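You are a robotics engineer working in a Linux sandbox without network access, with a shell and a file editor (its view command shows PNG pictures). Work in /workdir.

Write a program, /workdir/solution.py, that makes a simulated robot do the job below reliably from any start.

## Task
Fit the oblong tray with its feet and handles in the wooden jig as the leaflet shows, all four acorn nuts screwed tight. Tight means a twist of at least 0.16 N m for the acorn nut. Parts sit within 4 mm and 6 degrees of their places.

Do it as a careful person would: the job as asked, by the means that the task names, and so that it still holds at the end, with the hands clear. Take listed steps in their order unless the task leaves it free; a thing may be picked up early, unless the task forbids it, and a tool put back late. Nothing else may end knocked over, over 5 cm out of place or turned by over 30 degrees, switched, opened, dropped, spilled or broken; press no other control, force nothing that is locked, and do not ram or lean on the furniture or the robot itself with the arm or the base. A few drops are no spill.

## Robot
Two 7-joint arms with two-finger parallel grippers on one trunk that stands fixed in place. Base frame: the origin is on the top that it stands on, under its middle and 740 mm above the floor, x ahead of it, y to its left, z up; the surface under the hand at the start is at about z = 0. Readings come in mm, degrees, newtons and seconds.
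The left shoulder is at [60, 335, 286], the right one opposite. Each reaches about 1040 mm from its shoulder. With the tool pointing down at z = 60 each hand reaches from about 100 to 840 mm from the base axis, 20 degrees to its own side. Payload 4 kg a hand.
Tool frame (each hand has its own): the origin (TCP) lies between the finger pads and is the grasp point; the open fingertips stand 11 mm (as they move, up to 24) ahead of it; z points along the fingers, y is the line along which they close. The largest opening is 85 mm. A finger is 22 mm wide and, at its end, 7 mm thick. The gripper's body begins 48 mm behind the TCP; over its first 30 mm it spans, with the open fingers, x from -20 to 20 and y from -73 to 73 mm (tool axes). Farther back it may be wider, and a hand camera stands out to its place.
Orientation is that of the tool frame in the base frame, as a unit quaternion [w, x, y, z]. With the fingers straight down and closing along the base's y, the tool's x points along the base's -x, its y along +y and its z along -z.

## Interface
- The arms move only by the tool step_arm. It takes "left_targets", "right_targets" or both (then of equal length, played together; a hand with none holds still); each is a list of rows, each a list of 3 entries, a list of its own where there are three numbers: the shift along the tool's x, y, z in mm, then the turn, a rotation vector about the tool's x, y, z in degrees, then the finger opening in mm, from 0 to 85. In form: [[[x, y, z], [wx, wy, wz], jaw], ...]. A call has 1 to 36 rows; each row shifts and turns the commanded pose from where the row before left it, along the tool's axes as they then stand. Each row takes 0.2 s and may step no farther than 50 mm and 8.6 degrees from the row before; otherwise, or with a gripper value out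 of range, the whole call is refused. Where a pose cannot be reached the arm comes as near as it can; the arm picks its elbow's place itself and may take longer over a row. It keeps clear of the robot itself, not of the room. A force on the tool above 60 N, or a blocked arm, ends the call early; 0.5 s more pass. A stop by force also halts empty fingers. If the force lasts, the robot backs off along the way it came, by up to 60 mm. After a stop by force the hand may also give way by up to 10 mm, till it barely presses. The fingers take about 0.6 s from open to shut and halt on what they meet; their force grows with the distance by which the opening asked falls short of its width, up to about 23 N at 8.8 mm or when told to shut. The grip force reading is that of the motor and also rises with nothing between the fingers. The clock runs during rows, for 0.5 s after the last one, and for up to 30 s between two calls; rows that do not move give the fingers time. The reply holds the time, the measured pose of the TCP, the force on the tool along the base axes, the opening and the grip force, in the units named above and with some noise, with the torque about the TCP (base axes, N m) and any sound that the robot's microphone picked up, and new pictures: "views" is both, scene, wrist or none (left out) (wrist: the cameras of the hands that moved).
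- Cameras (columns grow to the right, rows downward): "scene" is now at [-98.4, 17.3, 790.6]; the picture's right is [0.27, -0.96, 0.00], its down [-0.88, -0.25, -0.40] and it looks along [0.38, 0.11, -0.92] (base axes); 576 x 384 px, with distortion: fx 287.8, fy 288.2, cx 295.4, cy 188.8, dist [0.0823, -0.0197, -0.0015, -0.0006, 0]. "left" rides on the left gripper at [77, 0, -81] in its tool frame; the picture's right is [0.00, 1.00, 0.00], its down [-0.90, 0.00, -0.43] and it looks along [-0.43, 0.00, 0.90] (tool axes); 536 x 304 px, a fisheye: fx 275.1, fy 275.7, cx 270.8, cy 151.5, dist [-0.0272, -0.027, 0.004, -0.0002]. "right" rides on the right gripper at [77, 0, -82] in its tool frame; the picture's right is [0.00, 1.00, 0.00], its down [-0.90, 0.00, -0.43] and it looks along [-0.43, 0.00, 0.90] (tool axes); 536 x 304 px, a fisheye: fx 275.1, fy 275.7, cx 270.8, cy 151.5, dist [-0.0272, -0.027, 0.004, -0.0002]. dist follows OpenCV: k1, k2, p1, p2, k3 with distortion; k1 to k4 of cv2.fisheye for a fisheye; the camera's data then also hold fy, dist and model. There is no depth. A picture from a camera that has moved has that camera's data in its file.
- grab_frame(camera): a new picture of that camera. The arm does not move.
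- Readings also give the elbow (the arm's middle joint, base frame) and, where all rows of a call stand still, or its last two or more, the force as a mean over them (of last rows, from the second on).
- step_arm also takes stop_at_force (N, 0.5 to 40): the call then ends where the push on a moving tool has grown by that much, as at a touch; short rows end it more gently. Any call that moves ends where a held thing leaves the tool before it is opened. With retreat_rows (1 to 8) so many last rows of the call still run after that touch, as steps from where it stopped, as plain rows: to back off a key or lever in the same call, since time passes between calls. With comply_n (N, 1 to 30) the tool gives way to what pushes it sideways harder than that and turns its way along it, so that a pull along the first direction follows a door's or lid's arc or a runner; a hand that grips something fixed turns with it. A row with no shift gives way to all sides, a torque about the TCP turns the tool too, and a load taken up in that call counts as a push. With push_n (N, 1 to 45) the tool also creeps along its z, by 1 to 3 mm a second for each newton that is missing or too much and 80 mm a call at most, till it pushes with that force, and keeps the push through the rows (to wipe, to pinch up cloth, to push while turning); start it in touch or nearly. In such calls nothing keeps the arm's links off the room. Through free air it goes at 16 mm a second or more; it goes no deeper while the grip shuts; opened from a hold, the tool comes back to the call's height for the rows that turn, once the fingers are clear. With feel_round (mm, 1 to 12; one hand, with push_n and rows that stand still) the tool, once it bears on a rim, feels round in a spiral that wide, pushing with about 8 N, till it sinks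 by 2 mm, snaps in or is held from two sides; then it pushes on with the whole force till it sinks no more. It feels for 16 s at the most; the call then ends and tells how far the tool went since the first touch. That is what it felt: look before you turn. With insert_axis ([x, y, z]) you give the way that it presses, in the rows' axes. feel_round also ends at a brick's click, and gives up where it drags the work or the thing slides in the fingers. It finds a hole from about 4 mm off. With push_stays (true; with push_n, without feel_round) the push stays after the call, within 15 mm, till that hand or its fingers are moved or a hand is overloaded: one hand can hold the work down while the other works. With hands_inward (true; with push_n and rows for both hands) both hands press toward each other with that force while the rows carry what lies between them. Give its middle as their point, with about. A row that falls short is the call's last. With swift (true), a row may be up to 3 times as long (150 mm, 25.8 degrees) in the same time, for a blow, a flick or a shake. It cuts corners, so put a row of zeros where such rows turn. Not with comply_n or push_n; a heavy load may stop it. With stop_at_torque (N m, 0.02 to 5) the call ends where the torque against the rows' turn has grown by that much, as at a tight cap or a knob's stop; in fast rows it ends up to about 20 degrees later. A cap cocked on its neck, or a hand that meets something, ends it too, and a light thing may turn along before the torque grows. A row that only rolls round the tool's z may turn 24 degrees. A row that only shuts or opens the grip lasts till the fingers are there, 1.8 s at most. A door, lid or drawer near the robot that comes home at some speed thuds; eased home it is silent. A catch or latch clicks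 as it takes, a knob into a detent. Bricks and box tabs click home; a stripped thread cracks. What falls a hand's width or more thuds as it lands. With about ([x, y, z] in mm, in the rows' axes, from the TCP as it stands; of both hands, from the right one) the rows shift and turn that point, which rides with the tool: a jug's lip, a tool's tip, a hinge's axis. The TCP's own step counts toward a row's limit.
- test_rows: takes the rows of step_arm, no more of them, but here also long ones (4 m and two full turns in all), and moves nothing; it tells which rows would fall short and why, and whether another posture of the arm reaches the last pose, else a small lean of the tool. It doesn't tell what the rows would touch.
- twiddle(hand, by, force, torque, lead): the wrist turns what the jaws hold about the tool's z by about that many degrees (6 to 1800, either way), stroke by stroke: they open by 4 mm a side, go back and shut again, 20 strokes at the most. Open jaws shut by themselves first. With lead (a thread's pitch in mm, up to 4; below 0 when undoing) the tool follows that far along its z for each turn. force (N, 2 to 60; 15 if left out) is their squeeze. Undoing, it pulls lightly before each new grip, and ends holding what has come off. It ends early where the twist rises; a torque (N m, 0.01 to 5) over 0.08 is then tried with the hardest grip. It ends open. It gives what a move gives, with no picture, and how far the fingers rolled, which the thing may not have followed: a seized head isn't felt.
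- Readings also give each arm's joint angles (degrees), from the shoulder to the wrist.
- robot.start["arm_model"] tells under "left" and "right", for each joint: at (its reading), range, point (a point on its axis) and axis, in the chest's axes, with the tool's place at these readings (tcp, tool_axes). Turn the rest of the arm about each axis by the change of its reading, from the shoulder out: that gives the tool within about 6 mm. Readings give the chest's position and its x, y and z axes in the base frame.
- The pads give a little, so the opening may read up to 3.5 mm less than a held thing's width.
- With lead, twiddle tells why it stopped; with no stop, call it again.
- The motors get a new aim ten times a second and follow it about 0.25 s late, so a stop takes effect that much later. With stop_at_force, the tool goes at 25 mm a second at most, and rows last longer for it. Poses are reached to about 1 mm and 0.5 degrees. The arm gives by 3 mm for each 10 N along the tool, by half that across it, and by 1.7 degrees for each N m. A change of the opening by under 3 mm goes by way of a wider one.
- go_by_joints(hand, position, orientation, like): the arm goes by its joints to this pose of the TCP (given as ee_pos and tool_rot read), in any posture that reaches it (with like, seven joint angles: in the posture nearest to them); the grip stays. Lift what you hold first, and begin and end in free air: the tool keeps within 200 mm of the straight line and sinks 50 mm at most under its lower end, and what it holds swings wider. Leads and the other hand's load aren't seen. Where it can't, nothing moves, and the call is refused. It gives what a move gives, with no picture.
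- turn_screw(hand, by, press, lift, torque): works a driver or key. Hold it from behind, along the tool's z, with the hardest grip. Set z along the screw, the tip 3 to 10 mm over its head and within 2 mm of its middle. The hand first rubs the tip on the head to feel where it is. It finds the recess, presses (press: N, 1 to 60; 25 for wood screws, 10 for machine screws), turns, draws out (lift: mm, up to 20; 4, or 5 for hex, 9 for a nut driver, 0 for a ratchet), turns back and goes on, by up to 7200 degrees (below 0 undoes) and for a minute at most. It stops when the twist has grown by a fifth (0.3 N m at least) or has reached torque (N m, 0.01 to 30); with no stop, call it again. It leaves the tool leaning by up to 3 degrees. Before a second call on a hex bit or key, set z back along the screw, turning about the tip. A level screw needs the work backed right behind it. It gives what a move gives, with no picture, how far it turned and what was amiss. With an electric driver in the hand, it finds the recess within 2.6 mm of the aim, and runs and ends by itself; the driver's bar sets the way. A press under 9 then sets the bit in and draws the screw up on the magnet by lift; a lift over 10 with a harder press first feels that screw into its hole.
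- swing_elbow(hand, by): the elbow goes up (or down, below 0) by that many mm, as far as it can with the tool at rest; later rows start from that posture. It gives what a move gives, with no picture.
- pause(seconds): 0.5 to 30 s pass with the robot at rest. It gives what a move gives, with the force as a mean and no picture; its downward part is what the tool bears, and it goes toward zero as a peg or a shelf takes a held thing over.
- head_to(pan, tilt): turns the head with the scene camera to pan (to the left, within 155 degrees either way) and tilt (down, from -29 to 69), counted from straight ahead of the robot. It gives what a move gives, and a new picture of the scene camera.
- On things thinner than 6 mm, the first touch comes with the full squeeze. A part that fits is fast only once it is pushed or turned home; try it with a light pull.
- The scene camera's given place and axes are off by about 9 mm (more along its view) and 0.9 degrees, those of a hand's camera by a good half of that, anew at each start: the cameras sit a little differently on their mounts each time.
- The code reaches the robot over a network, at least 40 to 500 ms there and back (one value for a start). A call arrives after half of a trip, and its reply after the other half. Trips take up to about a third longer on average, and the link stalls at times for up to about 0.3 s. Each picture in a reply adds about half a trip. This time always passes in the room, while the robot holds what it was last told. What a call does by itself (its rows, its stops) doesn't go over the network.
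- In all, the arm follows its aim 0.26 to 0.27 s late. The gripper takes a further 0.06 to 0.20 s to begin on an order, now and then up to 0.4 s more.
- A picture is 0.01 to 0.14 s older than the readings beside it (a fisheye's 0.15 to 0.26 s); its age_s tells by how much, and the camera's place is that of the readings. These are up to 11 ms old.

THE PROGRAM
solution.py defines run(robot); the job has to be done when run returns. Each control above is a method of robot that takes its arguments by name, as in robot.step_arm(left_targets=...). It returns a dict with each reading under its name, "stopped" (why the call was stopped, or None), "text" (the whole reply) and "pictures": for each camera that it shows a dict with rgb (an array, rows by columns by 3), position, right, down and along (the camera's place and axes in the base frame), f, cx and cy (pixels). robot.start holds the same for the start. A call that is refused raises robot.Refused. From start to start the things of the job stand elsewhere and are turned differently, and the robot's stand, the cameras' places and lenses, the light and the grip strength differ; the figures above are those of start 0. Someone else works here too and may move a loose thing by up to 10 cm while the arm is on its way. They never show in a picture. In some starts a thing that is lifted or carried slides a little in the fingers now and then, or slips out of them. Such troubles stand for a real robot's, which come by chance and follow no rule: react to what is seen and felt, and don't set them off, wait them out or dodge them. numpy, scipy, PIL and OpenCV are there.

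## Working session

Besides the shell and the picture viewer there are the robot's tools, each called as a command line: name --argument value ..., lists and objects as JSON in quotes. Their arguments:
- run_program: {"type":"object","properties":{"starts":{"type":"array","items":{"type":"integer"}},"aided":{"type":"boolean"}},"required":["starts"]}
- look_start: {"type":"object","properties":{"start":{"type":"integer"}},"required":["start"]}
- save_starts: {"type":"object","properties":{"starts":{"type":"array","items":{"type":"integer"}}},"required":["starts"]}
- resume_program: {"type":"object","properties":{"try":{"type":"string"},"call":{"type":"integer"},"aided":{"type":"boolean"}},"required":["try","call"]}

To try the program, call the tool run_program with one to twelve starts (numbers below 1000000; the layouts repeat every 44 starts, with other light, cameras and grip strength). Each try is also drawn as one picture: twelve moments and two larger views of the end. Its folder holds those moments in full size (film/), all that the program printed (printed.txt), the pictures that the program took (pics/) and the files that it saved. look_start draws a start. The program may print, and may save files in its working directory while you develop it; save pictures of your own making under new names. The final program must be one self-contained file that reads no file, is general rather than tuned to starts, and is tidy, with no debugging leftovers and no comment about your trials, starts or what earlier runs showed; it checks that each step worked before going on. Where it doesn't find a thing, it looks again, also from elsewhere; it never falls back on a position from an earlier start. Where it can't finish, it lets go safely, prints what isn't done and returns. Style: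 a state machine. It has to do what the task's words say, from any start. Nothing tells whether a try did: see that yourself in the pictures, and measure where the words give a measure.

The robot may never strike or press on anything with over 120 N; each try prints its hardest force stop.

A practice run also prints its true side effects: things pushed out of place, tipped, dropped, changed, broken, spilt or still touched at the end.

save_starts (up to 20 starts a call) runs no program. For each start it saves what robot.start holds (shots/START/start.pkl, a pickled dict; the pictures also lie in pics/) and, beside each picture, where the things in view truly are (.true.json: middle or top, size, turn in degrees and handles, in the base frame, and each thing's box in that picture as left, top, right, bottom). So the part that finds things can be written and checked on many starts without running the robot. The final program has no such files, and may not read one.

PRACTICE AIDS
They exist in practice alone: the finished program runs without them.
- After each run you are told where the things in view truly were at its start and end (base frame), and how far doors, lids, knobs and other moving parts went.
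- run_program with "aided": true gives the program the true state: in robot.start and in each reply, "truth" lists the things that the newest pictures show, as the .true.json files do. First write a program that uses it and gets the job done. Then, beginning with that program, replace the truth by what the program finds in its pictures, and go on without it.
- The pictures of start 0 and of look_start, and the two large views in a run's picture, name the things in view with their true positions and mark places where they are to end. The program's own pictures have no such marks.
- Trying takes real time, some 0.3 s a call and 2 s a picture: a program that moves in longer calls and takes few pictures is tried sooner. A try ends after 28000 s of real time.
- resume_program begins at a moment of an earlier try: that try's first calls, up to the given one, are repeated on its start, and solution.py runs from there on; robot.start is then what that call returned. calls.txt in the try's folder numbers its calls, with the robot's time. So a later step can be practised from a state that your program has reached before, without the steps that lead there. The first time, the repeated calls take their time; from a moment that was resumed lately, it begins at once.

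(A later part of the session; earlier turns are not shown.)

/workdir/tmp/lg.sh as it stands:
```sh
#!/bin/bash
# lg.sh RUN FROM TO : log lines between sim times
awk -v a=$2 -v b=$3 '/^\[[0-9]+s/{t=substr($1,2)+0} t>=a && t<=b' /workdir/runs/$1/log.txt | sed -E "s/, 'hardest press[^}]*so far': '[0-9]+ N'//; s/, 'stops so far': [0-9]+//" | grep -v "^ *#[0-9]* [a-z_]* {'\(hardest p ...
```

```bash
cd /workdir && ls && bash tmp/lg.sh 039_start109 800 1400 200 | head -120
```

```text
bak
build.py
dev
pics
runs
shots
solution.py
src
start0
tmp
[815s #519 cpu47] choose
[815s #519 cpu47] inspect
      fit shows L84 tray (549.0 -28.4 43.0 y179.9 t0.0) m0.77 s0.86 d[-0.2  1.   0.   0.   0.  -0.1] err[-1.0 -0.4 -9.4 y-0.1 T4 z40]
      spot L84 
[820s #523 cpu47] choose
      plan handle (241.5 -9.6 0.0 y44.9 t0.0) q1.00 -> handle 1: right cost 0.3 skew 0.1 goal (447.3 -29.4 46.0 y0.0 t0.0)
[820s #524 cpu47] approach
      relocate L85 handle was err[-0.5 1.4 -0.7 y-0.1 T0 z0] -> (241.9 -10.2 0.0 y44.7 t0.0) err[-0.1 0.8 -0.7 y-0.3 T0 z0]
[825s #528 cpu47] grasp
      fit gripped L86 handle (241.7 -10.6 0.0 y44.7 t0.0) m1.00 s0.54 d[-0.2 -0.5  0.   0.   0.   0.1] err[-1.3 -0.6 -0.7 y-0.3 T1 z0]
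[834s #535 cpu48] carry
[837s #537 cpu48] seat
      HELD handle  err[-0.9 0.4 -1.3 y-0.1 T1 z71] w 12.6 12.6
      lowered: off goal [-0.3 -1.  15.9  0.1  0.3 -0.1] F[-0.4, -0.2, -1.8] w12.6 touch
      lowered: off goal [-0.1  0.1 15.  -0.3 -0.3  0.4] F[0.0, -0.5, 0.5] w12.6 touch
      lowered: off goal [ 1.2  0.4 13.5 -0.2  0.1 -0.2] F[0.6, 1.0, 1.3] w12.6 touch
[860s #548 cpu48] carry
[861s #550 cpu48] seat
      HELD handle  err[-0.1 1.2 -1.5 y0.9 T4 z71] w 12.6 12.6
      lowered: off goal [-0.7  0.6 13.8 -0.1 -0.1 -0.1] F[0.4, 1.6, -0.1] w12.6 touch
      lowered: off goal [ 0.4 -0.4 13.6 -0.1 -0.1  0.1] F[1.4, 0.9, -0.7] w12.6 touch
      lowered: off goal [ 0.4  0.4 12.8  0.   0.  -0.1] F[-0.1, 0.7, 0.6] w12.6 touch
the handle 1 does not go in
[884s #561 cpu48] recover
[884s #561 cpu48] put_away
[888s #563 cpu48] carry
[889s #565 cpu48] set_down
      HELD handle  err[-1.4 1.2 -1.4 y0.9 T5 z20] w 12.6 12.6
      lowered: off goal [-0.3  1.3  2.7  0.1 -0.1 -0.1] F[1.1, -0.7, -1.5] w12.6 touch
[898s #571 cpu48] choose
[898s #571 cpu48] take_stock
[898s #571 cpu48] study
      fit at_rest L90 handle (208.5 184.9 0.0 y44.6 t0.0) m0.72 s0.98 d[-0.3  0.4  0.   0.   0.  -0.1] err[-0.5 0.9 -0.7 y-0.4 T0 z0]
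      examine L[90, 91] at [208. 185.  27.] -> handle (208.5 184.9 0.0 y44.6 t0.0) q0.76 err[-0.5 0.9 -0.7 y-0.4 T0 z0]
      spot L90 nut q0.00 (409 70 46) err[103.5 14.2 45.5 y0.0 T0 z0]
      spot L91 
[908s #579 cpu50] take_stock
      stock nut (463.5 174.0 0.0 y-0.1 t0.0) q0.74 sure
      stock nut (295.9 241.0 0.0 y0.3 t0.0) q0.61 sure
      stock nut (110.4 117.0 0.0 y3.6 t0.0) q1.15 sure
      stock handle (270.7 -137.7 0.0 y90.3 t0.0) q1.00 sure
      stock nut (305.1 56.8 0.0 y6.4 t0.0) q1.00 sure
      stock handle (208.5 184.9 0.0 y44.6 t0.0) q1.00 sure
      stock nut (409.5 70.2 46.0 y0.0 t0.0) q0.00 
[908s #579 cpu50] choose
[908s #579 cpu50] inspect
      fit shows L92 tray (552.1 -29.6 43.0 y180.0 t0.0) m0.51 s0.78 d[ 2.8 -0.2  0.   0.   0.  -0.1] err[1.1 0.4 -9.4 y-0.0 T4 z40]
      spot L92 
[915s #584 cpu50] choose
      plan handle (270.7 -137.7 0.0 y90.3 t0.0) q1.00 -> handle 1: left cost 0.2 skew 0.0 goal (447.3 -29.4 46.0 y-180.0 t0.0)
[921s #587 cpu50] approach
      relocate L93 handle was err[-0.3 0.3 -0.7 y0.3 T0 z0] -> (270.8 -137.2 0.0 y90.4 t0.0) err[-0.2 0.8 -0.7 y0.4 T0 z0]
[927s #591 cpu51] grasp
      fit gripped L94 handle (271.2 -136.9 0.0 y90.5 t0.0) m0.89 s0.58 d[0.4 0.4 0.  0.  0.  0.1] err[-0.8 -0.9 -1.7 y0.5 T4 z0]
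[937s #598 cpu51] carry
[941s #600 cpu51] seat
      HELD handle  err[0.4 -1.0 -1.5 y-0.2 T4 z73] w 12.5 12.5
      lowered: off goal [ 1.1  0.1 13.6 -0.1  0.1 -0. ] F[0.5, 0.4, -0.7] w12.5 touch
      lowered: off goal [-0.2  1.   9.3 -0.   0.  -0.2] F[0.0, 0.6, -0.5] w12.5 touch
[955s #608 cpu51] release
      fit shows L96 handle (445.7 -29.5 46.0 y178.7 t0.0) m0.60 s1.00 d[-1.5 -0.1  0.   0.   0.  -1.3] err[-1.3 -1.5 -10.7 y-0.3 T8 z47]
[959s #612 cpu51] choose
      plan handle (208.5 184.9 0.0 y44.6 t0.0) q1.00 -> handle 2: right cost 0.2 skew 0.0 goal (651.3 -29.4 46.0 y0.0 t0.0)
[963s #615 cpu51] approach
      relocate L97 handle was err[-0.5 0.9 -0.7 y-0.4 T0 z0] -> (208.0 184.5 0.0 y44.7 t0.0) err[-1.0 0.5 -0.7 y-0.3 T0 z0]
[970s #619 cpu51] grasp
      fit gripped L98 handle (207.9 184.8 0.0 y44.7 t0.0) m0.91 s0.60 d[-0.1  0.3  0.   0.   0.  -0. ] err[-1.1 0.8 -0.7 y-0.3 T1 z0]
[980s #626 cpu52] carry
[985s #628 cpu52] seat
      HELD handle  err[-0.3 1.6 -1.5 y0.1 T1 z77] w 12.5 12.5
      lowered: off goal [ 0.1 -0.4  1.3 -0.  -0.1  0.1] F[0.5, -0.5, 1.0] w12.5 touch
[996s #634 cpu52] release
      fit shows L100 handle (649.1 -30.1 46.0 y-177.1 t0.0) m0.55 s0.74 d[-2.2 -0.7  0.   0.   0.   2.9] err[-3.9 0.9 -2.7 y2.9 T4 z46]
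[1000s #638 cpu52] choose
[1000s #638 cpu52] inspect
      fit shows L101 handle (449.0 -28.3 46.0 y-175.9 t0.0) m0.37 s0.55 d[1.7 1.1 0.  0.  0.  4.1] err[0.0 2.7 -16.7 y5.1 T4 z60]
      fit shows L102 handle (451.5 -32.0 46.0 y178.8 t0.0) m0.70 s0.91 d[ 4.2 -2.6  0.   0.   0.  -1.2] err[2.5 -1.0 -16.7 y-0.2 T4 z60]
      fit shows L103 handle (443.2 -32.7 46.0 y-178.2 t0.0) m0.12 s1.00 d[-4.1 -3.3  0.   0.   0.   1.8] err[-5.8 -1.7 -16.7 y2.8 T4 z60]
      fit shows L104 handle (443.3 -30.0 46.0 y176.9 t0.0) m0.38 s0.89 d[-4.  -0.6  0.   0.   0.  -3.2] err[-5.7 1.0 -16.7 y-2.1 T4 z60]
the handle 1 has not stayed in its place
[1024s #655 cpu53] recover
[1024s #655 cpu53] choose
[1024s #655 cpu53] take_stock
[1024s #655 cpu53] study
      examine L[105, 106] at [447. -29.  70.] -> handle (447.0 -31.0 60.5 y-1.4 t3.8) q0.78 err[-0.4 0.3 -2.2 y-0.4 T4 z60]
      spot L105 
      spot L106 
[1037s #664 cpu55] take_stock
      stock nut (463.5 174.0 0.0 y-0.1 t0.0) q0.74 sure
      stock nut (295.9 241.0 0.0 y0.3 t0.0) q0.61 sure
      stock nut (110.4 117.0 0.0 y3.6 t0.0) q1.15 sure
      stock nut (305.1 56.8 0.0 y6.4 t0.0) q1.00 sure
      stock handle (447.0 -31.0 60.5 y-1.4 t3.8) q1.00 sure
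[1037s #664 cpu55] choose
[1037s #664 cpu55] inspect
      fit shows L107 handle (651.7 -30.2 46.0 y-179.3 t0.0) m0.75 s1.00 d[ 0.4 -0.8  0.   0.   0.   0.7] err[-1.3 0.8 -2.7 y0.7 T4 z46]
      spot L107 
[1048s #670 cpu55] choose
      plan handle (447.0 -31.0 60.5 y-1.4 t3.8) q1.00 -> None: left cost 0.4 skew 0.0 goal (272.0 -136.0 0.0 y-45.0 t0.0)
[1048s #671 cpu56] approach
      fit relocate L108 handle (446.5 -31.0 59.7 y-1.4 t4.4) m0.91 s1.00 d[-0.5 -0.1 -0.8 -1.1  0.4  0.1] err[-0.8 0.7 -3.1 y-0.4 T4 z60]
      relocate L108 handle was err[-0.4 0.3 -2.2 y-0.4 T4 z60] -> (447.0 -31.0 60.5 y-1.4 t3.8) err[-0.4 0.3 -2.2 y-0.4 T4 z60]
[1052s #675 cpu56] grasp
      fit gripped L109 handle (446.4 -31.2 60.5 y-1.4 t3.8) m0.91 s0.60 d[-0.6 -0.2  0.  -0.  -0.   0. ] err[-1.0 0.1 -2.2 y-0.4 T5 z60]
[1061s #682 cpu56] carry
[1064s #684 cpu56] set_down
      HELD handle  err[-1.3 0.7 -2.3 y0.2 T1 z29] w 12.2 12.2
      lowered: off goal [ 0.6 -1.8 -1.5  0.1 -0.1 -0.3] F[0.3, 0.0, 1.3] w12.2 touch
[1074s #690 cpu56] choose
[1074s #690 cpu56] take_stock
[1074s #690 cpu56] study
      fit at_rest L111 handle (272.2 -137.5 0.0 y134.6 t0.0) m0.81 s1.00 d[ 0.1  0.3  0.   0.   0.  -0.1] err[-0.8 0.5 -0.7 y-0.4 T0 z0]
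      examine L[111, 112] at [ 273. -138.   23.] -> handle (272.2 -137.5 0.0 y134.6 t0.0) q0.80 err[-0.8 0.5 -0.7 y-0.4 T0 z0]
      spot L111 
      spot L112 nut q0.00 (382 0 46) err[75.6 -55.7 45.5 y0.0 T0 z0] | nut q0.00 (381 -76 46) err[75.5 -132.3 45.5 y0.0 T0 z0]
[1086s #698 cpu58] take_stock
      stock nut (463.5 174.0 0.0 y-0.1 t0.0) q0.74 sure
      stock nut (295.9 241.0 0.0 y0.3 t0.0) q0.61 sure
      stock nut (110.4 117.0 0.0 y3.6 t0.0) q1.15 sure
      stock nut (305.1 56.8 0.0 y6.4 t0.0) q1.00 sure
```

```bash
cd /workdir && bash tmp/lg.sh 039_start109 690 820 220 | head -90; echo ......; bash tmp/lg.sh 039_start109 1086 1500 200 | grep -v "stock \|spot L\|relocate" | head -150
```

```text
[696s #454 cpu43] choose
[696s #454 cpu43] take_stock
[696s #454 cpu43] study
      fit search L73 tray (723.2 245.0 0.0 y44.7 t0.0) m0.95 s0.72 d[-4.8 -3.   0.   0.   0.   4.7] err[-0.8 0.0 -0.4 y-0.3 T0 z0]
      fit search L74 tray (723.4 244.7 0.0 y45.1 t0.0) m0.76 s0.91 d[ 3.4 -3.3  0.   0.   0.   5.1] err[-0.6 -0.3 -0.4 y0.1 T0 z0]
      fit examine_tray L73 tray (723.2 245.0 0.0 y44.8 t0.0) m0.85 s0.82 d[ 0.1 -0.1  0.   0.   0.  -0.1] err[-0.8 -0.0 -0.4 y-0.2 T0 z0]
      examine_tray L[73, 74] -> tray (723.2 245.0 0.0 y44.8 t0.0) q0.87 err[-0.8 -0.0 -0.4 y-0.2 T0 z0]
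      spot L73 
      spot L74 
[712s #462 cpu43] take_stock
      stock nut (463.5 174.0 0.0 y-0.1 t0.0) q0.74 sure
      stock nut (295.9 241.0 0.0 y0.3 t0.0) q0.61 sure
      stock nut (110.4 117.0 0.0 y3.6 t0.0) q1.15 sure
      stock handle (241.5 -9.6 0.0 y44.9 t0.0) q1.00 sure
      stock handle (270.7 -137.7 0.0 y90.3 t0.0) q1.00 sure
      stock nut (305.1 56.8 0.0 y6.4 t0.0) q1.00 sure
      stock tray (723.2 245.0 0.0 y44.8 t0.0) q1.00 sure
[712s #462 cpu43] choose
[712s #462 cpu43] inspect
      fit shows L75 foot (446.7 -82.1 11.0 y-179.8 t0.0) m0.45 s0.22 d[-0.6 -0.7  0.   0.   0.   0.2] err[3.7 -0.1 -2.5 y0.2 T15 z11]
      fit shows L76 foot (449.1 -82.0 11.0 y-179.7 t0.0) m0.42 s1.00 d[ 1.8 -0.5  0.   0.   0.   0.2] err[6.1 0.0 -2.5 y0.3 T15 z11]
      fit shows L77 foot (446.5 -81.7 11.0 y-179.1 t0.0) m0.46 s1.00 d[-0.8 -0.2  0.   0.   0.   0.9] err[3.5 0.3 -2.5 y0.9 T15 z11]
      fit shows L75 foot (445.3 23.4 11.0 y179.8 t0.0) m0.66 s1.00 d[-2.   0.8  0.   0.   0.  -0.2] err[2.3 1.4 -2.5 y-0.2 T14 z11]
      fit shows L75 foot (651.2 -81.5 11.0 y179.4 t0.0) m0.84 s1.00 d[-0.1 -0.1  0.   0.   0.  -0.6] err[-0.8 0.5 -0.5 y-0.6 T0 z11]
      fit shows L75 foot (651.1 23.2 11.0 y179.9 t0.0) m0.90 s1.00 d[-0.2  0.6  0.   0.   0.  -0.2] err[-0.9 1.2 -0.5 y-1.1 T0 z11]
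      spot L75 
[736s #476 cpu44] choose
      plan tray (723.2 245.0 0.0 y44.8 t0.0) q1.00 -> tray: left cost 3.2 skew 0.0 goal (549.3 -29.4 43.0 y0.0 t0.0)
[736s #477 cpu44] approach
      fit relocate L78 tray (726.6 245.2 0.0 y44.9 t0.0) m0.67 s0.61 d[3.4 0.3 0.  0.  0.  0.1] err[2.6 0.2 -0.4 y-0.1 T0 z0]
      relocate L78 tray was err[-0.8 -0.0 -0.4 y-0.2 T0 z0] -> (723.2 245.0 0.0 y44.8 t0.0) err[-0.8 -0.0 -0.4 y-0.2 T0 z0]
[748s #482 cpu45] grasp
[757s #487 cpu45] carry
[762s #489 cpu45] line_up_tray
      fit find_holes L79 tray (551.5 -29.3 114.2 y-0.3 t2.2) m0.88 s0.70 d[ 1.7 -0.2 -4.5  2.   1.  -0.4] err[0.7 0.4 -1.2 y-0.3 T2 z111]
      fit find_holes L79 tray (550.0 -29.0 114.9 y0.1 t2.0) m0.82 s0.70 d[ 0.2  0.  -3.8  2.2 -0.2 -0.1] err[-1.0 0.6 -0.5 y0.1 T2 z111]
      fit find_holes L79 holes (550.6 -29.1 114.9 y0.0 t2.1) m1.00 s1.00 d[-0.9  0.2  0.7  0.1 -0.5  0.3] err[-0.3 0.5 -0.5 y0.0 T2 z111]
      fit find_holes L79 holes (550.1 -28.8 115.8 y0.2 t1.3) m0.95 s1.00 d[ 0.3  0.3 -2.9  1.5 -0.   0.1] err[-0.9 1.0 0.4 y0.2 T2 z111]
      fit find_holes L79 holes (550.1 -29.1 115.0 y0.2 t1.9) m1.00 s1.00 d[ 0.1 -0.   0.1 -0.   0.1  0.1] err[-0.9 0.5 -0.4 y0.2 T2 z111]
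      fit find_holes L79 tray (551.5 -29.3 114.2 y-0.3 t2.1) m0.86 s0.70 d[ 1.7 -1.5  3.3 -3.   1.  -0.4] err[0.7 0.4 -1.2 y-0.3 T2 z111]
      fit find_holes L79 tray (550.0 -29.0 114.9 y0.0 t2.1) m0.81 s0.70 d[ 0.2 -1.2  4.  -2.7 -0.2 -0.1] err[-1.1 0.6 -0.5 y0.0 T2 z111]
      fit find_holes L79 holes (550.6 -29.1 114.9 y0.0 t2.1) m1.00 s1.00 d[-0.9  0.2  0.7  0.1 -0.5  0.3] err[-0.3 0.5 -0.5 y0.0 T2 z111]
      fit find_holes L79 holes (550.2 -29.0 114.3 y0.3 t3.0) m0.83 s1.00 d[ 0.4 -1.2  3.4 -1.8 -0.1  0.1] err[-0.8 0.4 -1.2 y0.3 T2 z111]
      fit find_holes L79 holes (550.1 -29.0 115.0 y0.2 t2.0) m1.00 s1.00 d[ 0.2 -0.   0.1 -0.1  0.1  0.2] err[-0.9 0.6 -0.4 y0.2 T2 z111]
      fit find_holes L79 tray (555.9 -27.4 112.7 y-1.2 t7.5) m0.60 s0.74 d[ 6.2 -2.9 14.1 -7.6  5.4 -1. ] err[6.0 1.6 -2.8 y-1.2 T2 z111]
      fit find_holes L79 tray (550.0 -26.1 106.6 y0.0 t7.7) m0.48 s0.78 d[ 0.2 -1.6  8.  -5.1 -0.3 -0.1] err[-1.1 2.4 -8.9 y0.0 T2 z111]
      fit find_holes L79 holes (552.9 -28.1 113.7 y-1.1 t7.6) m0.79 s1.00 d[-3.  -0.7  0.9  0.2 -0.1  0.1] err[2.9 0.8 -1.8 y-1.1 T2 z111]
      fit find_holes L79 holes (549.7 -24.3 98.5 y0.1 t12.9) m0.07 s1.00 d[-0.   0.2 -0.2  0.1  0.   0. ] err[-1.3 3.1 -17.2 y0.1 T2 z111]
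      fit find_holes L79 holes (550.1 -27.0 107.7 y0.1 t7.3) m0.12 s1.00 d[ 0.2 -0.9  1.  -0.4 -0.   0. ] err[-0.9 1.5 -7.8 y0.1 T2 z111]
      fit find_holes L79 tray (550.6 -25.7 108.2 y-0.2 t8.0) m0.51 s0.77 d[  1.   -6.3  21.2 -12.8   0.5  -0.3] err[-0.2 2.7 -7.3 y-0.2 T2 z111]
      fit find_holes L79 tray (549.9 -25.5 105.2 y0.0 t8.9) m0.39 s0.78 d[  0.2  -6.1  18.2 -11.9  -0.3  -0.1] err[-1.1 2.7 -10.3 y0.0 T2 z111]
      fit find_holes L79 holes (550.4 -28.2 109.2 y0.1 t8.2) m0.56 s1.00 d[-0.2 -2.5  1.   0.2 -0.   0.3] err[-0.5 0.1 -6.3 y0.1 T2 z111]
      fit find_holes L79 holes (549.6 -19.4 87.1 y0.1 t20.8) m0.08 s1.00 d[-0.  -0.   0.1 -0.   0.  -0. ] err[-1.3 6.5 -29.1 y0.1 T2 z111]
      fit find_holes L79 holes (549.8 -26.4 106.2 y-0.0 t8.5) m0.29 s1.00 d[-0.1 -0.9  1.  -0.4 -0.  -0.1] err[-1.2 1.9 -9.3 y-0.0 T2 z111]
      fit find_holes L79 tray (555.2 -23.8 106.8 y-1.1 t12.0) m0.45 s0.77 d[  5.5 -12.   31.9 -19.2   5.7  -0.2] err[5.3 4.1 -8.9 y-1.1 T2 z111]
      fit find_holes L79 tray (549.4 -6.7 72.5 y0.1 t31.7) m0.07 s0.83 d[-0.2  5.1 -2.4  1.9  0.  -0.1] err[-1.5 17.2 -44.6 y0.1 T2 z111]
      fit find_holes L79 holes (552.3 -27.2 108.5 y-1.1 t12.1) m0.51 s1.00 d[-2.9 -3.4  1.7  0.2 -0.1 -0.1] err[2.4 0.6 -7.2 y-1.1 T2 z111]
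      fit find_holes L79 holes (549.5 -11.6 74.6 y0.1 t30.0) m0.09 s1.00 d[-0.1  0.3 -0.2  0.2  0.  -0. ] err[-1.4 12.7 -42.3 y0.1 T2 z111]
      fit find_holes L79 holes (549.3 -6.5 72.4 y0.0 t31.7) m0.03 s1.00 d[-0.1  0.1 -0.1  0.1  0.  -0. ] err[-1.6 17.4 -44.7 y0.0 T2 z111]
      fit find_holes L80 tray (551.0 -28.2 82.6 y-0.8 t2.5) m0.79 s0.79 d[ 2.6  0.  -0.2  1.   2.1 -0.8] err[2.5 0.6 -0.9 y-0.8 T0 z83]
      fit find_holes L80 tray (548.7 -28.7 83.0 y-0.1 t0.2) m0.77 s0.80 d[ 0.2 -0.4  0.3 -0.2 -0.1 -0.1] err[-0.3 0.4 -0.4 y-0.1 T0 z83]
      fit find_holes L80 holes (549.6 -28.3 83.0 y-0.6 t2.2) m0.87 s1.00 d[-1.4 -0.1  0.5 -0.  -0.3  0.2] err[1.0 0.5 -0.4 y-0.6 T0 z83]
      fit find_holes L80 holes (548.5 -28.4 83.0 y-0.1 t0.2) m1.00 s1.00 d[ 0.1 -0.1  0.3 -0.1 -0.  -0. ] err[-0.4 0.6 -0.4 y-0.1 T0 z83]
      fit find_holes L80 holes (548.6 -28.5 82.9 y-0.1 t0.2) m1.00 s1.00 d[-0.1  0.1 -0.1  0.1  0.1  0. ] err[-0.4 0.5 -0.5 y-0.1 T0 z83]
      fit find_holes L80 tray (551.0 -28.2 82.5 y-0.8 t2.5) m0.79 s0.79 d[ 2.6 -1.2  7.7 -4.   2.1 -0.6] err[2.5 0.6 -0.9 y-0.8 T0 z83]
      fit find_holes L80 tray (548.3 -28.3 81.3 y-0.2 t1.1) m0.72 s0.79 d[-0.1 -1.3  6.5 -4.   0.2 -0.1] err[-0.6 0.5 -2.1 y-0.2 T0 z83]
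      fit find_holes L80 holes (549.6 -28.3 83.0 y-0.6 t2.2) m0.85 s1.00 d[-1.4 -0.1  0.5  0.  -0.3  0.2] err[1.0 0.5 -0.4 y-0.6 T0 z83]
      fit find_holes L80 holes (548.4 -27.6 75.5 y-0.0 t4.8) m0.18 s1.00 d[ 0.  -0.6  0.6 -0.2  0.   0. ] err[-0.5 0.5 -8.0 y-0.0 T0 z83]
      fit find_holes L80 holes (548.6 -28.5 82.8 y-0.1 t0.4) m1.00 s1.00 d[ 0.3 -0.3  1.4 -0.7 -0.1  0. ] err[-0.4 0.4 -0.6 y-0.1 T0 z83]
      fit find_holes L80 tray (551.0 -28.2 82.5 y-0.8 t2.6) m0.80 s0.79 d[  2.6  -4.6  19.9 -11.9   2.2  -0.5] err[2.5 0.6 -0.9 y-0.8 T0 z83]
      fit find_holes L80 tray (548.5 -25.8 73.0 y-0.2 t6.5) m0.42 s0.80 d[ 0.1 -2.2 10.4 -6.6 -0.2 -0.1] err[-0.5 1.9 -10.4 y-0.2 T0 z83]
      fit find_holes L80 holes (549.6 -28.3 83.0 y-0.6 t2.3) m0.87 s1.00 d[-1.5 -0.1  0.5  0.  -0.3  0.2] err[1.0 0.5 -0.4 y-0.6 T0 z83]
      fit find_holes L80 holes (548.2 -23.3 62.4 y-0.2 t13.2) m0.19 s1.00 d[-0.2  0.2 -0.3  0.2 -0.  -0.1] err[-0.8 3.0 -21.3 y-0.2 T0 z83]
      fit find_holes L80 holes (548.7 -26.8 74.4 y-0.2 t5.8) m0.18 s1.00 d[ 0.2 -1.   1.4 -0.6 -0.1  0. ] err[-0.3 1.0 -9.1 y-0.2 T0 z83]
      fit find_holes L80 tray (549.6 -25.4 76.3 y-0.6 t6.6) m0.49 s0.79 d[  1.2  -6.9  25.2 -14.5   1.   -0.4] err[0.8 2.3 -7.2 y-0.6 T0 z83]
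      fit find_holes L80 tray (548.5 -22.3 64.3 y-0.1 t12.2) m0.30 s0.80 d[ 0.1 -3.8 13.3 -8.8 -0.1 -0. ] err[-0.5 4.2 -19.3 y-0.1 T0 z83]
      fit find_holes L80 holes (548.9 -27.7 77.1 y-0.4 t6.7) m0.55 s1.00 d[-0.6 -2.4  0.8  0.1 -0.   0.2] err[0.2 -0.1 -6.4 y-0.4 T0 z83]
      fit find_holes L80 holes (548.5 -18.4 50.9 y-0.1 t21.1) m0.18 s1.00 d[ 0.1  0.1 -0.1  0.1 -0.1 -0. ] err[-0.5 6.4 -33.3 y-0.1 T0 z83]
      fit find_holes L80 holes (548.6 -22.2 64.2 y-0.1 t12.3) m0.19 s1.00 d[ 0.1  0.1 -0.1  0.1 -0.1 -0. ] err[-0.5 4.3 -19.4 y-0.1 T0 z83]
      fit find_holes L80 tray (551.5 -22.5 71.8 y-1.0 t11.5) m0.47 s0.80 d[  3.1 -11.6  32.9 -19.2   3.9  -0.2] err[3.2 4.3 -11.9 y-1.0 T0 z83]
      fit find_holes L80 tray (548.1 -14.1 48.5 y-0.3 t23.0) m0.07 s0.83 d[-0.2 -3.2  9.6 -7.1 -0.  -0.2] err[-0.9 10.4 -35.8 y-0.3 T0 z83]
      fit find_holes L80 holes (549.9 -26.7 73.3 y-0.9 t11.7) m0.54 s1.00 d[-1.6 -4.2  1.5  0.3 -0.1  0.1] err[1.6 0.0 -10.3 y-0.9 T0 z83]
      fit find_holes L80 holes (548.3 -11.3 39.4 y-0.2 t29.7) m0.06 s1.00 d[-0.  -0.4  0.5 -0.3 -0.  -0.1] err[-0.7 12.0 -45.5 y-0.2 T0 z83]
      fit find_holes L80 holes (548.0 -13.8 48.3 y-0.4 t23.1) m0.09 s1.00 d[-0.1  0.3 -0.2  0.1  0.  -0.1] err[-1.0 10.6 -36.1 y-0.4 T0 z83]
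      fit find_holes L81 tray (550.0 -29.3 67.9 y-0.5 t1.5) m0.75 s0.80 d[ 1.5 -0.1 -0.7  0.4  1.7 -0.4] err[1.3 0.6 -2.5 y-0.5 T0 z69]
      fit find_holes L81 tray (548.4 -29.5 68.2 y-0.1 t0.3) m0.71 s0.80 d[-0.1 -0.3 -0.5  0.2  0.3 -0. ] err[-0.6 0.4 -2.2 y-0.1 T0 z69]
      fit find_holes L81 holes (549.3 -29.3 69.1 y-0.5 t1.1) m1.00 s1.00 d[-0.7 -0.   1.2  0.  -0.4  0.1] err[0.5 0.5 -1.3 y-0.5 T0 z69]
      fit find_holes L81 holes (548.5 -29.4 69.0 y-0.1 t0.3) m1.00 s1.00 d[ 0.  -0.1  0.3 -0.1  0.   0. ] err[-0.5 0.6 -1.4 y-0.1 T0 z69]
      fit find_holes L81 holes (548.6 -29.5 68.8 y-0.1 t0.2) m1.00 s1.00 d[ 0.2 -0.   0.6 -0.2 -0.1  0. ] err[-0.4 0.5 -1.6 y-0.1 T0 z69]
      fit find_holes L81 tray (550.3 -29.2 68.2 y-0.6 t1.7) m0.76 s0.80 d[ 1.7 -1.3  7.4 -4.4  1.9 -0.4] err[1.6 0.6 -2.2 y-0.6 T0 z69]
......
[1086s #698 cpu58] take_stock
[1086s #698 cpu58] choose
[1086s #698 cpu58] inspect
      fit shows L113 handle (650.7 -30.6 46.0 y-179.9 t0.0) m0.62 s1.00 d[-0.6 -1.2  0.   0.   0.   0. ] err[-3.3 0.4 -1.7 y0.1 T4 z46]
[1098s #703 cpu58] choose
      plan handle (272.2 -137.5 0.0 y134.6 t0.0) q1.00 -> handle 1: left cost 0.1 skew 0.0 goal (447.3 -29.4 46.0 y-180.0 t0.0)
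[1098s #704 cpu58] approach
[1103s #708 cpu58] grasp
      fit gripped L115 handle (272.4 -137.8 0.0 y134.7 t0.0) m0.88 s0.59 d[-0.2 -0.4  0.   0.   0.   0.2] err[-0.6 0.2 -0.7 y-0.3 T1 z0]
[1112s #715 cpu58] carry
[1115s #717 cpu59] seat
      HELD handle  err[-0.7 -0.1 -1.1 y0.5 T1 z75] w 12.6 12.6
      lowered: off goal [ 0.7 -0.  15.5  0.   0.3  0. ] F[0.3, 1.0, -0.2] w12.6 touch
      lowered: off goal [ 0.2 -1.1 14.3 -0.2 -0.2 -0.2] F[-0.6, -0.5, 0.7] w12.6 touch
      lowered: off goal [ 0.3  0.8 14.   0.3 -0.2  0.3] F[1.5, -0.7, 0.7] w12.6 touch
[1138s #728 cpu59] carry
[1140s #730 cpu59] seat
      HELD handle  err[1.1 1.2 -1.8 y0.9 T5 z72] w 12.6 12.6
      lowered: off goal [ 0.9 -0.6 13.6 -0.2 -0.2  0.3] F[0.4, -1.1, -1.3] w12.6 touch
      lowered: off goal [-0.6  0.1 13.9  0.1  0.1 -0.2] F[0.2, 0.4, 0.1] w12.6 touch
      lowered: off goal [ 0.4  0.5 13.5  0.2  0.3 -0.2] F[-1.2, 0.0, -0.2] w12.6 touch
the handle 1 does not go in
[1163s #741 cpu59] recover
[1163s #741 cpu59] put_away
[1166s #743 cpu59] carry
[1168s #745 cpu59] set_down
      HELD handle  err[1.2 -0.5 -2.3 y0.7 T4 z25] w 12.6 12.6
      lowered: off goal [-0.6 -1.5  1.3  0.3 -0.  -0.3] F[0.0, -0.9, -1.4] w12.6 touch
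[1177s #751 cpu59] choose
[1177s #751 cpu59] take_stock
[1177s #751 cpu59] study
      fit at_rest L119 handle (269.5 -136.3 0.0 y134.7 t0.0) m0.78 s0.98 d[ 0.1  0.4  0.   0.   0.  -0. ] err[-0.5 0.7 -0.7 y-0.3 T0 z0]
      examine L[119, 120] at [ 271. -138.   26.] -> handle (269.5 -136.3 0.0 y134.7 t0.0) q0.70 err[-0.5 0.7 -0.7 y-0.3 T0 z0]
[1188s #761 cpu61] take_stock
[1188s #761 cpu61] choose
[1188s #761 cpu61] inspect
      fit shows L121 handle (651.5 -29.9 46.0 y179.9 t0.0) m0.75 s0.52 d[ 0.2 -0.5  0.   0.   0.  -0.1] err[-2.5 0.1 -1.7 y-0.1 T4 z46]
[1201s #767 cpu61] choose
      plan handle (269.5 -136.3 0.0 y134.7 t0.0) q1.00 -> handle 1: left cost 0.4 skew 0.0 goal (447.3 -29.4 46.0 y-180.0 t0.0)
[1206s #770 cpu61] approach
[1213s #774 cpu62] grasp
      fit gripped L123 handle (269.8 -136.6 0.0 y134.8 t0.0) m0.93 s0.60 d[ 0.3 -0.2  0.   0.   0.  -0.2] err[-0.2 0.4 -0.7 y-0.2 T0 z0]
[1224s #781 cpu62] carry
[1226s #783 cpu62] seat
      HELD handle  err[-0.7 -0.2 -1.2 y0.1 T0 z75] w 12.4 12.4
      lowered: off goal [-1.2  1.2 16.8 -0.2  0.1 -0. ] F[-0.1, -0.2, 0.7] w12.4 touch
      lowered: off goal [-1.1  2.  15.4 -0.3  0.1  0.1] F[-0.2, 0.6, 1.0] w12.4 touch
      lowered: off goal [-0.1  0.4 14.9  0.3  0.1 -0.3] F[0.6, -0.1, -0.1] w12.4 touch
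      lowered: off goal [ 0.   0.7 14.6  0.1 -0.  -0. ] F[-0.6, 0.0, 0.9] w12.4 touch
[1250s #794 cpu62] carry
[1251s #796 cpu62] seat
      HELD handle  err[0.7 1.0 -1.3 y-0.0 T4 z73] w 12.4 12.4
      lowered: off goal [ 0.2  0.3 14.4  0.1 -0.  -0. ] F[-0.1, 0.1, 0.8] w12.4 touch
      lowered: off goal [ 0.1 -0.  14.2 -0.2 -0.3  0.1] F[1.3, 0.2, 1.3] w12.4 touch
      lowered: off goal [ 0.5  0.5 14.1 -0.1  0.1  0.2] F[0.6, 0.4, 0.4] w12.4 touch
the handle 1 does not go in
[1274s #807 cpu62] recover
[1274s #807 cpu62] put_away
[1277s #809 cpu62] carry
[1278s #811 cpu62] set_down
      HELD handle  err[0.7 0.5 -2.0 y0.1 T4 z22] w 12.4 12.4
      lowered: off goal [-0.1 -0.6  0.7  0.3  0.1  0.1] F[0.2, 0.1, -1.2] w12.4 touch
[1287s #817 cpu62] choose
[1287s #817 cpu62] take_stock
[1287s #817 cpu62] study
      fit at_rest L127 handle (269.1 -136.8 0.0 y0.0 t0.0) m0.74 s1.00 d[ 0.  0.  0.  0.  0. -0.] err[-0.9 0.2 -0.7 y0.0 T0 z0]
      examine L[127, 128] at [ 272. -137.   25.] -> handle (269.1 -136.8 0.0 y0.0 t0.0) q0.77 err[-0.9 0.2 -0.7 y0.0 T0 z0]
[1302s #826 cpu64] take_stock
[1302s #826 cpu64] choose
[1302s #826 cpu64] inspect
      fit shows L129 handle (652.7 -29.7 46.0 y179.4 t0.0) m0.52 s0.89 d[ 1.4 -0.3  0.   0.   0.  -0.6] err[-1.3 0.3 -1.7 y-0.6 T4 z46]
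[1308s #831 cpu64] choose
      plan handle (269.1 -136.8 0.0 y0.0 t0.0) q1.00 -> handle 1: left cost 0.1 skew 0.0 goal (447.3 -29.4 46.0 y0.0 t0.0)
[1308s #832 cpu65] approach
[1313s #836 cpu65] grasp
      fit gripped L131 handle (269.1 -136.6 0.0 y0.2 t0.0) m0.93 s0.58 d[-0.5  0.2  0.   0.   0.   0.1] err[0.1 0.4 -0.7 y0.2 T1 z0]
[1322s #843 cpu65] carry
[1325s #845 cpu65] seat
      HELD handle  err[-0.4 0.6 -1.4 y0.2 T1 z74] w 12.5 12.5
      lowered: off goal [-0.3 -1.5 16.7 -0.1 -0.1 -0.2] F[1.1, -1.9, 0.5] w12.5 touch
      lowered: off goal [ 0.8 -1.1 -0.1  0.1 -0.1 -0.2] F[0.0, 0.6, 0.3] w12.5 touch
[1336s #851 cpu65] release
      fit shows L133 handle (447.2 -30.5 46.0 y-179.2 t0.0) m0.57 s0.78 d[-0.1 -1.1  0.   0.   0.   0.8] err[-1.8 0.5 -0.7 y0.8 T0 z46]
[1340s #855 cpu65] choose
[1340s #855 cpu65] inspect
      fit shows L134 handle (448.8 -30.3 46.0 y-179.9 t0.0) m0.71 s0.45 d[ 1.5 -0.9  0.   0.   0.   0.1] err[-0.2 0.7 -0.7 y0.1 T0 z46]
      fit shows L134 handle (650.6 -29.8 46.0 y-179.7 t0.0) m0.76 s1.00 d[-0.7 -0.4  0.   0.   0.   0.3] err[-0.4 0.2 -0.7 y0.3 T0 z46]
[1346s #859 cpu65] choose
      plan nut (305.1 56.8 0.0 y6.4 t0.0) q1.00 -> nut 1: left cost 0.5 skew 0.2 goal (447.3 -81.4 56.0 y-60.0 t0.0)
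[1346s #860 cpu67] approach
[1351s #864 cpu67] grasp
      fit gripped L136 nut (305.4 56.4 0.0 y6.0 t0.0) m0.95 s0.58 d[ 0.2 -0.2  0.   0.   0.  -0.3] err[-0.6 0.4 -0.5 y0.0 T0 z0]
[1361s #871 cpu67] carry
[1365s #873 cpu67] seat
      HELD nut  err[-0.3 0.5 -0.3 y0.0 T0 z76] w 23.8 23.8
      lowered: off goal [ 0.8 -0.1  0.1 -0.2 -0.3 -0.2] F[-0.9, 0.4, -1.9] w23.8 touch
[1373s #879 cpu67] release
[1378s #882 cpu67] choose
[1378s #882 cpu67] reach_nut
[1386s #888 cpu67] run_down
      stroke T[0.04, -0.07, 0.01] F[0.4, 0.9, 0.6] w23.6 g20.9
      stroke T[-0.01, -0.05, -0.05] F[0.4, -0.5, 0.6] w23.6 g20.4
      stroke T[0.02, -0.09, 0.02] F[0.8, -1.2, 1.4] w24.3 g20.9
      stroke T[0.03, -0.1, -0.03] F[1.7, -0.4, 0.6] w23.5 g20.5
      stroke T[-0.05, -0.12, 0.01] F[2.4, -1.0, 0.1] w23.5 g20.7
      stroke T[-0.02, -0.06, 0.01] F[0.5, -0.7, -0.5] w23.7 g21.3
      stroke T[-0.03, -0.06, 0.02] F[2.2, -0.8, 2.0] w23.7 g20.8
      #896 step_arm {'STOP': 'stopped in row 28 (left hand): the torque grew by the amount asked; the commanded pose is now the measured one'}
      stroke T[-0.1, 0.07, -0.11] F[0.7, 1.0, 0.3] w23.7 g20.8
[1475s #896 cpu68] tighten
      #899 twiddle {'fingers rolled': 24.0, 'strokes': 1}
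      #902 twiddle {'fingers rolled': 24.0, 'strokes': 1}
      #905 twiddle {'fingers rolled': 24.0, 'strokes': 1}
```

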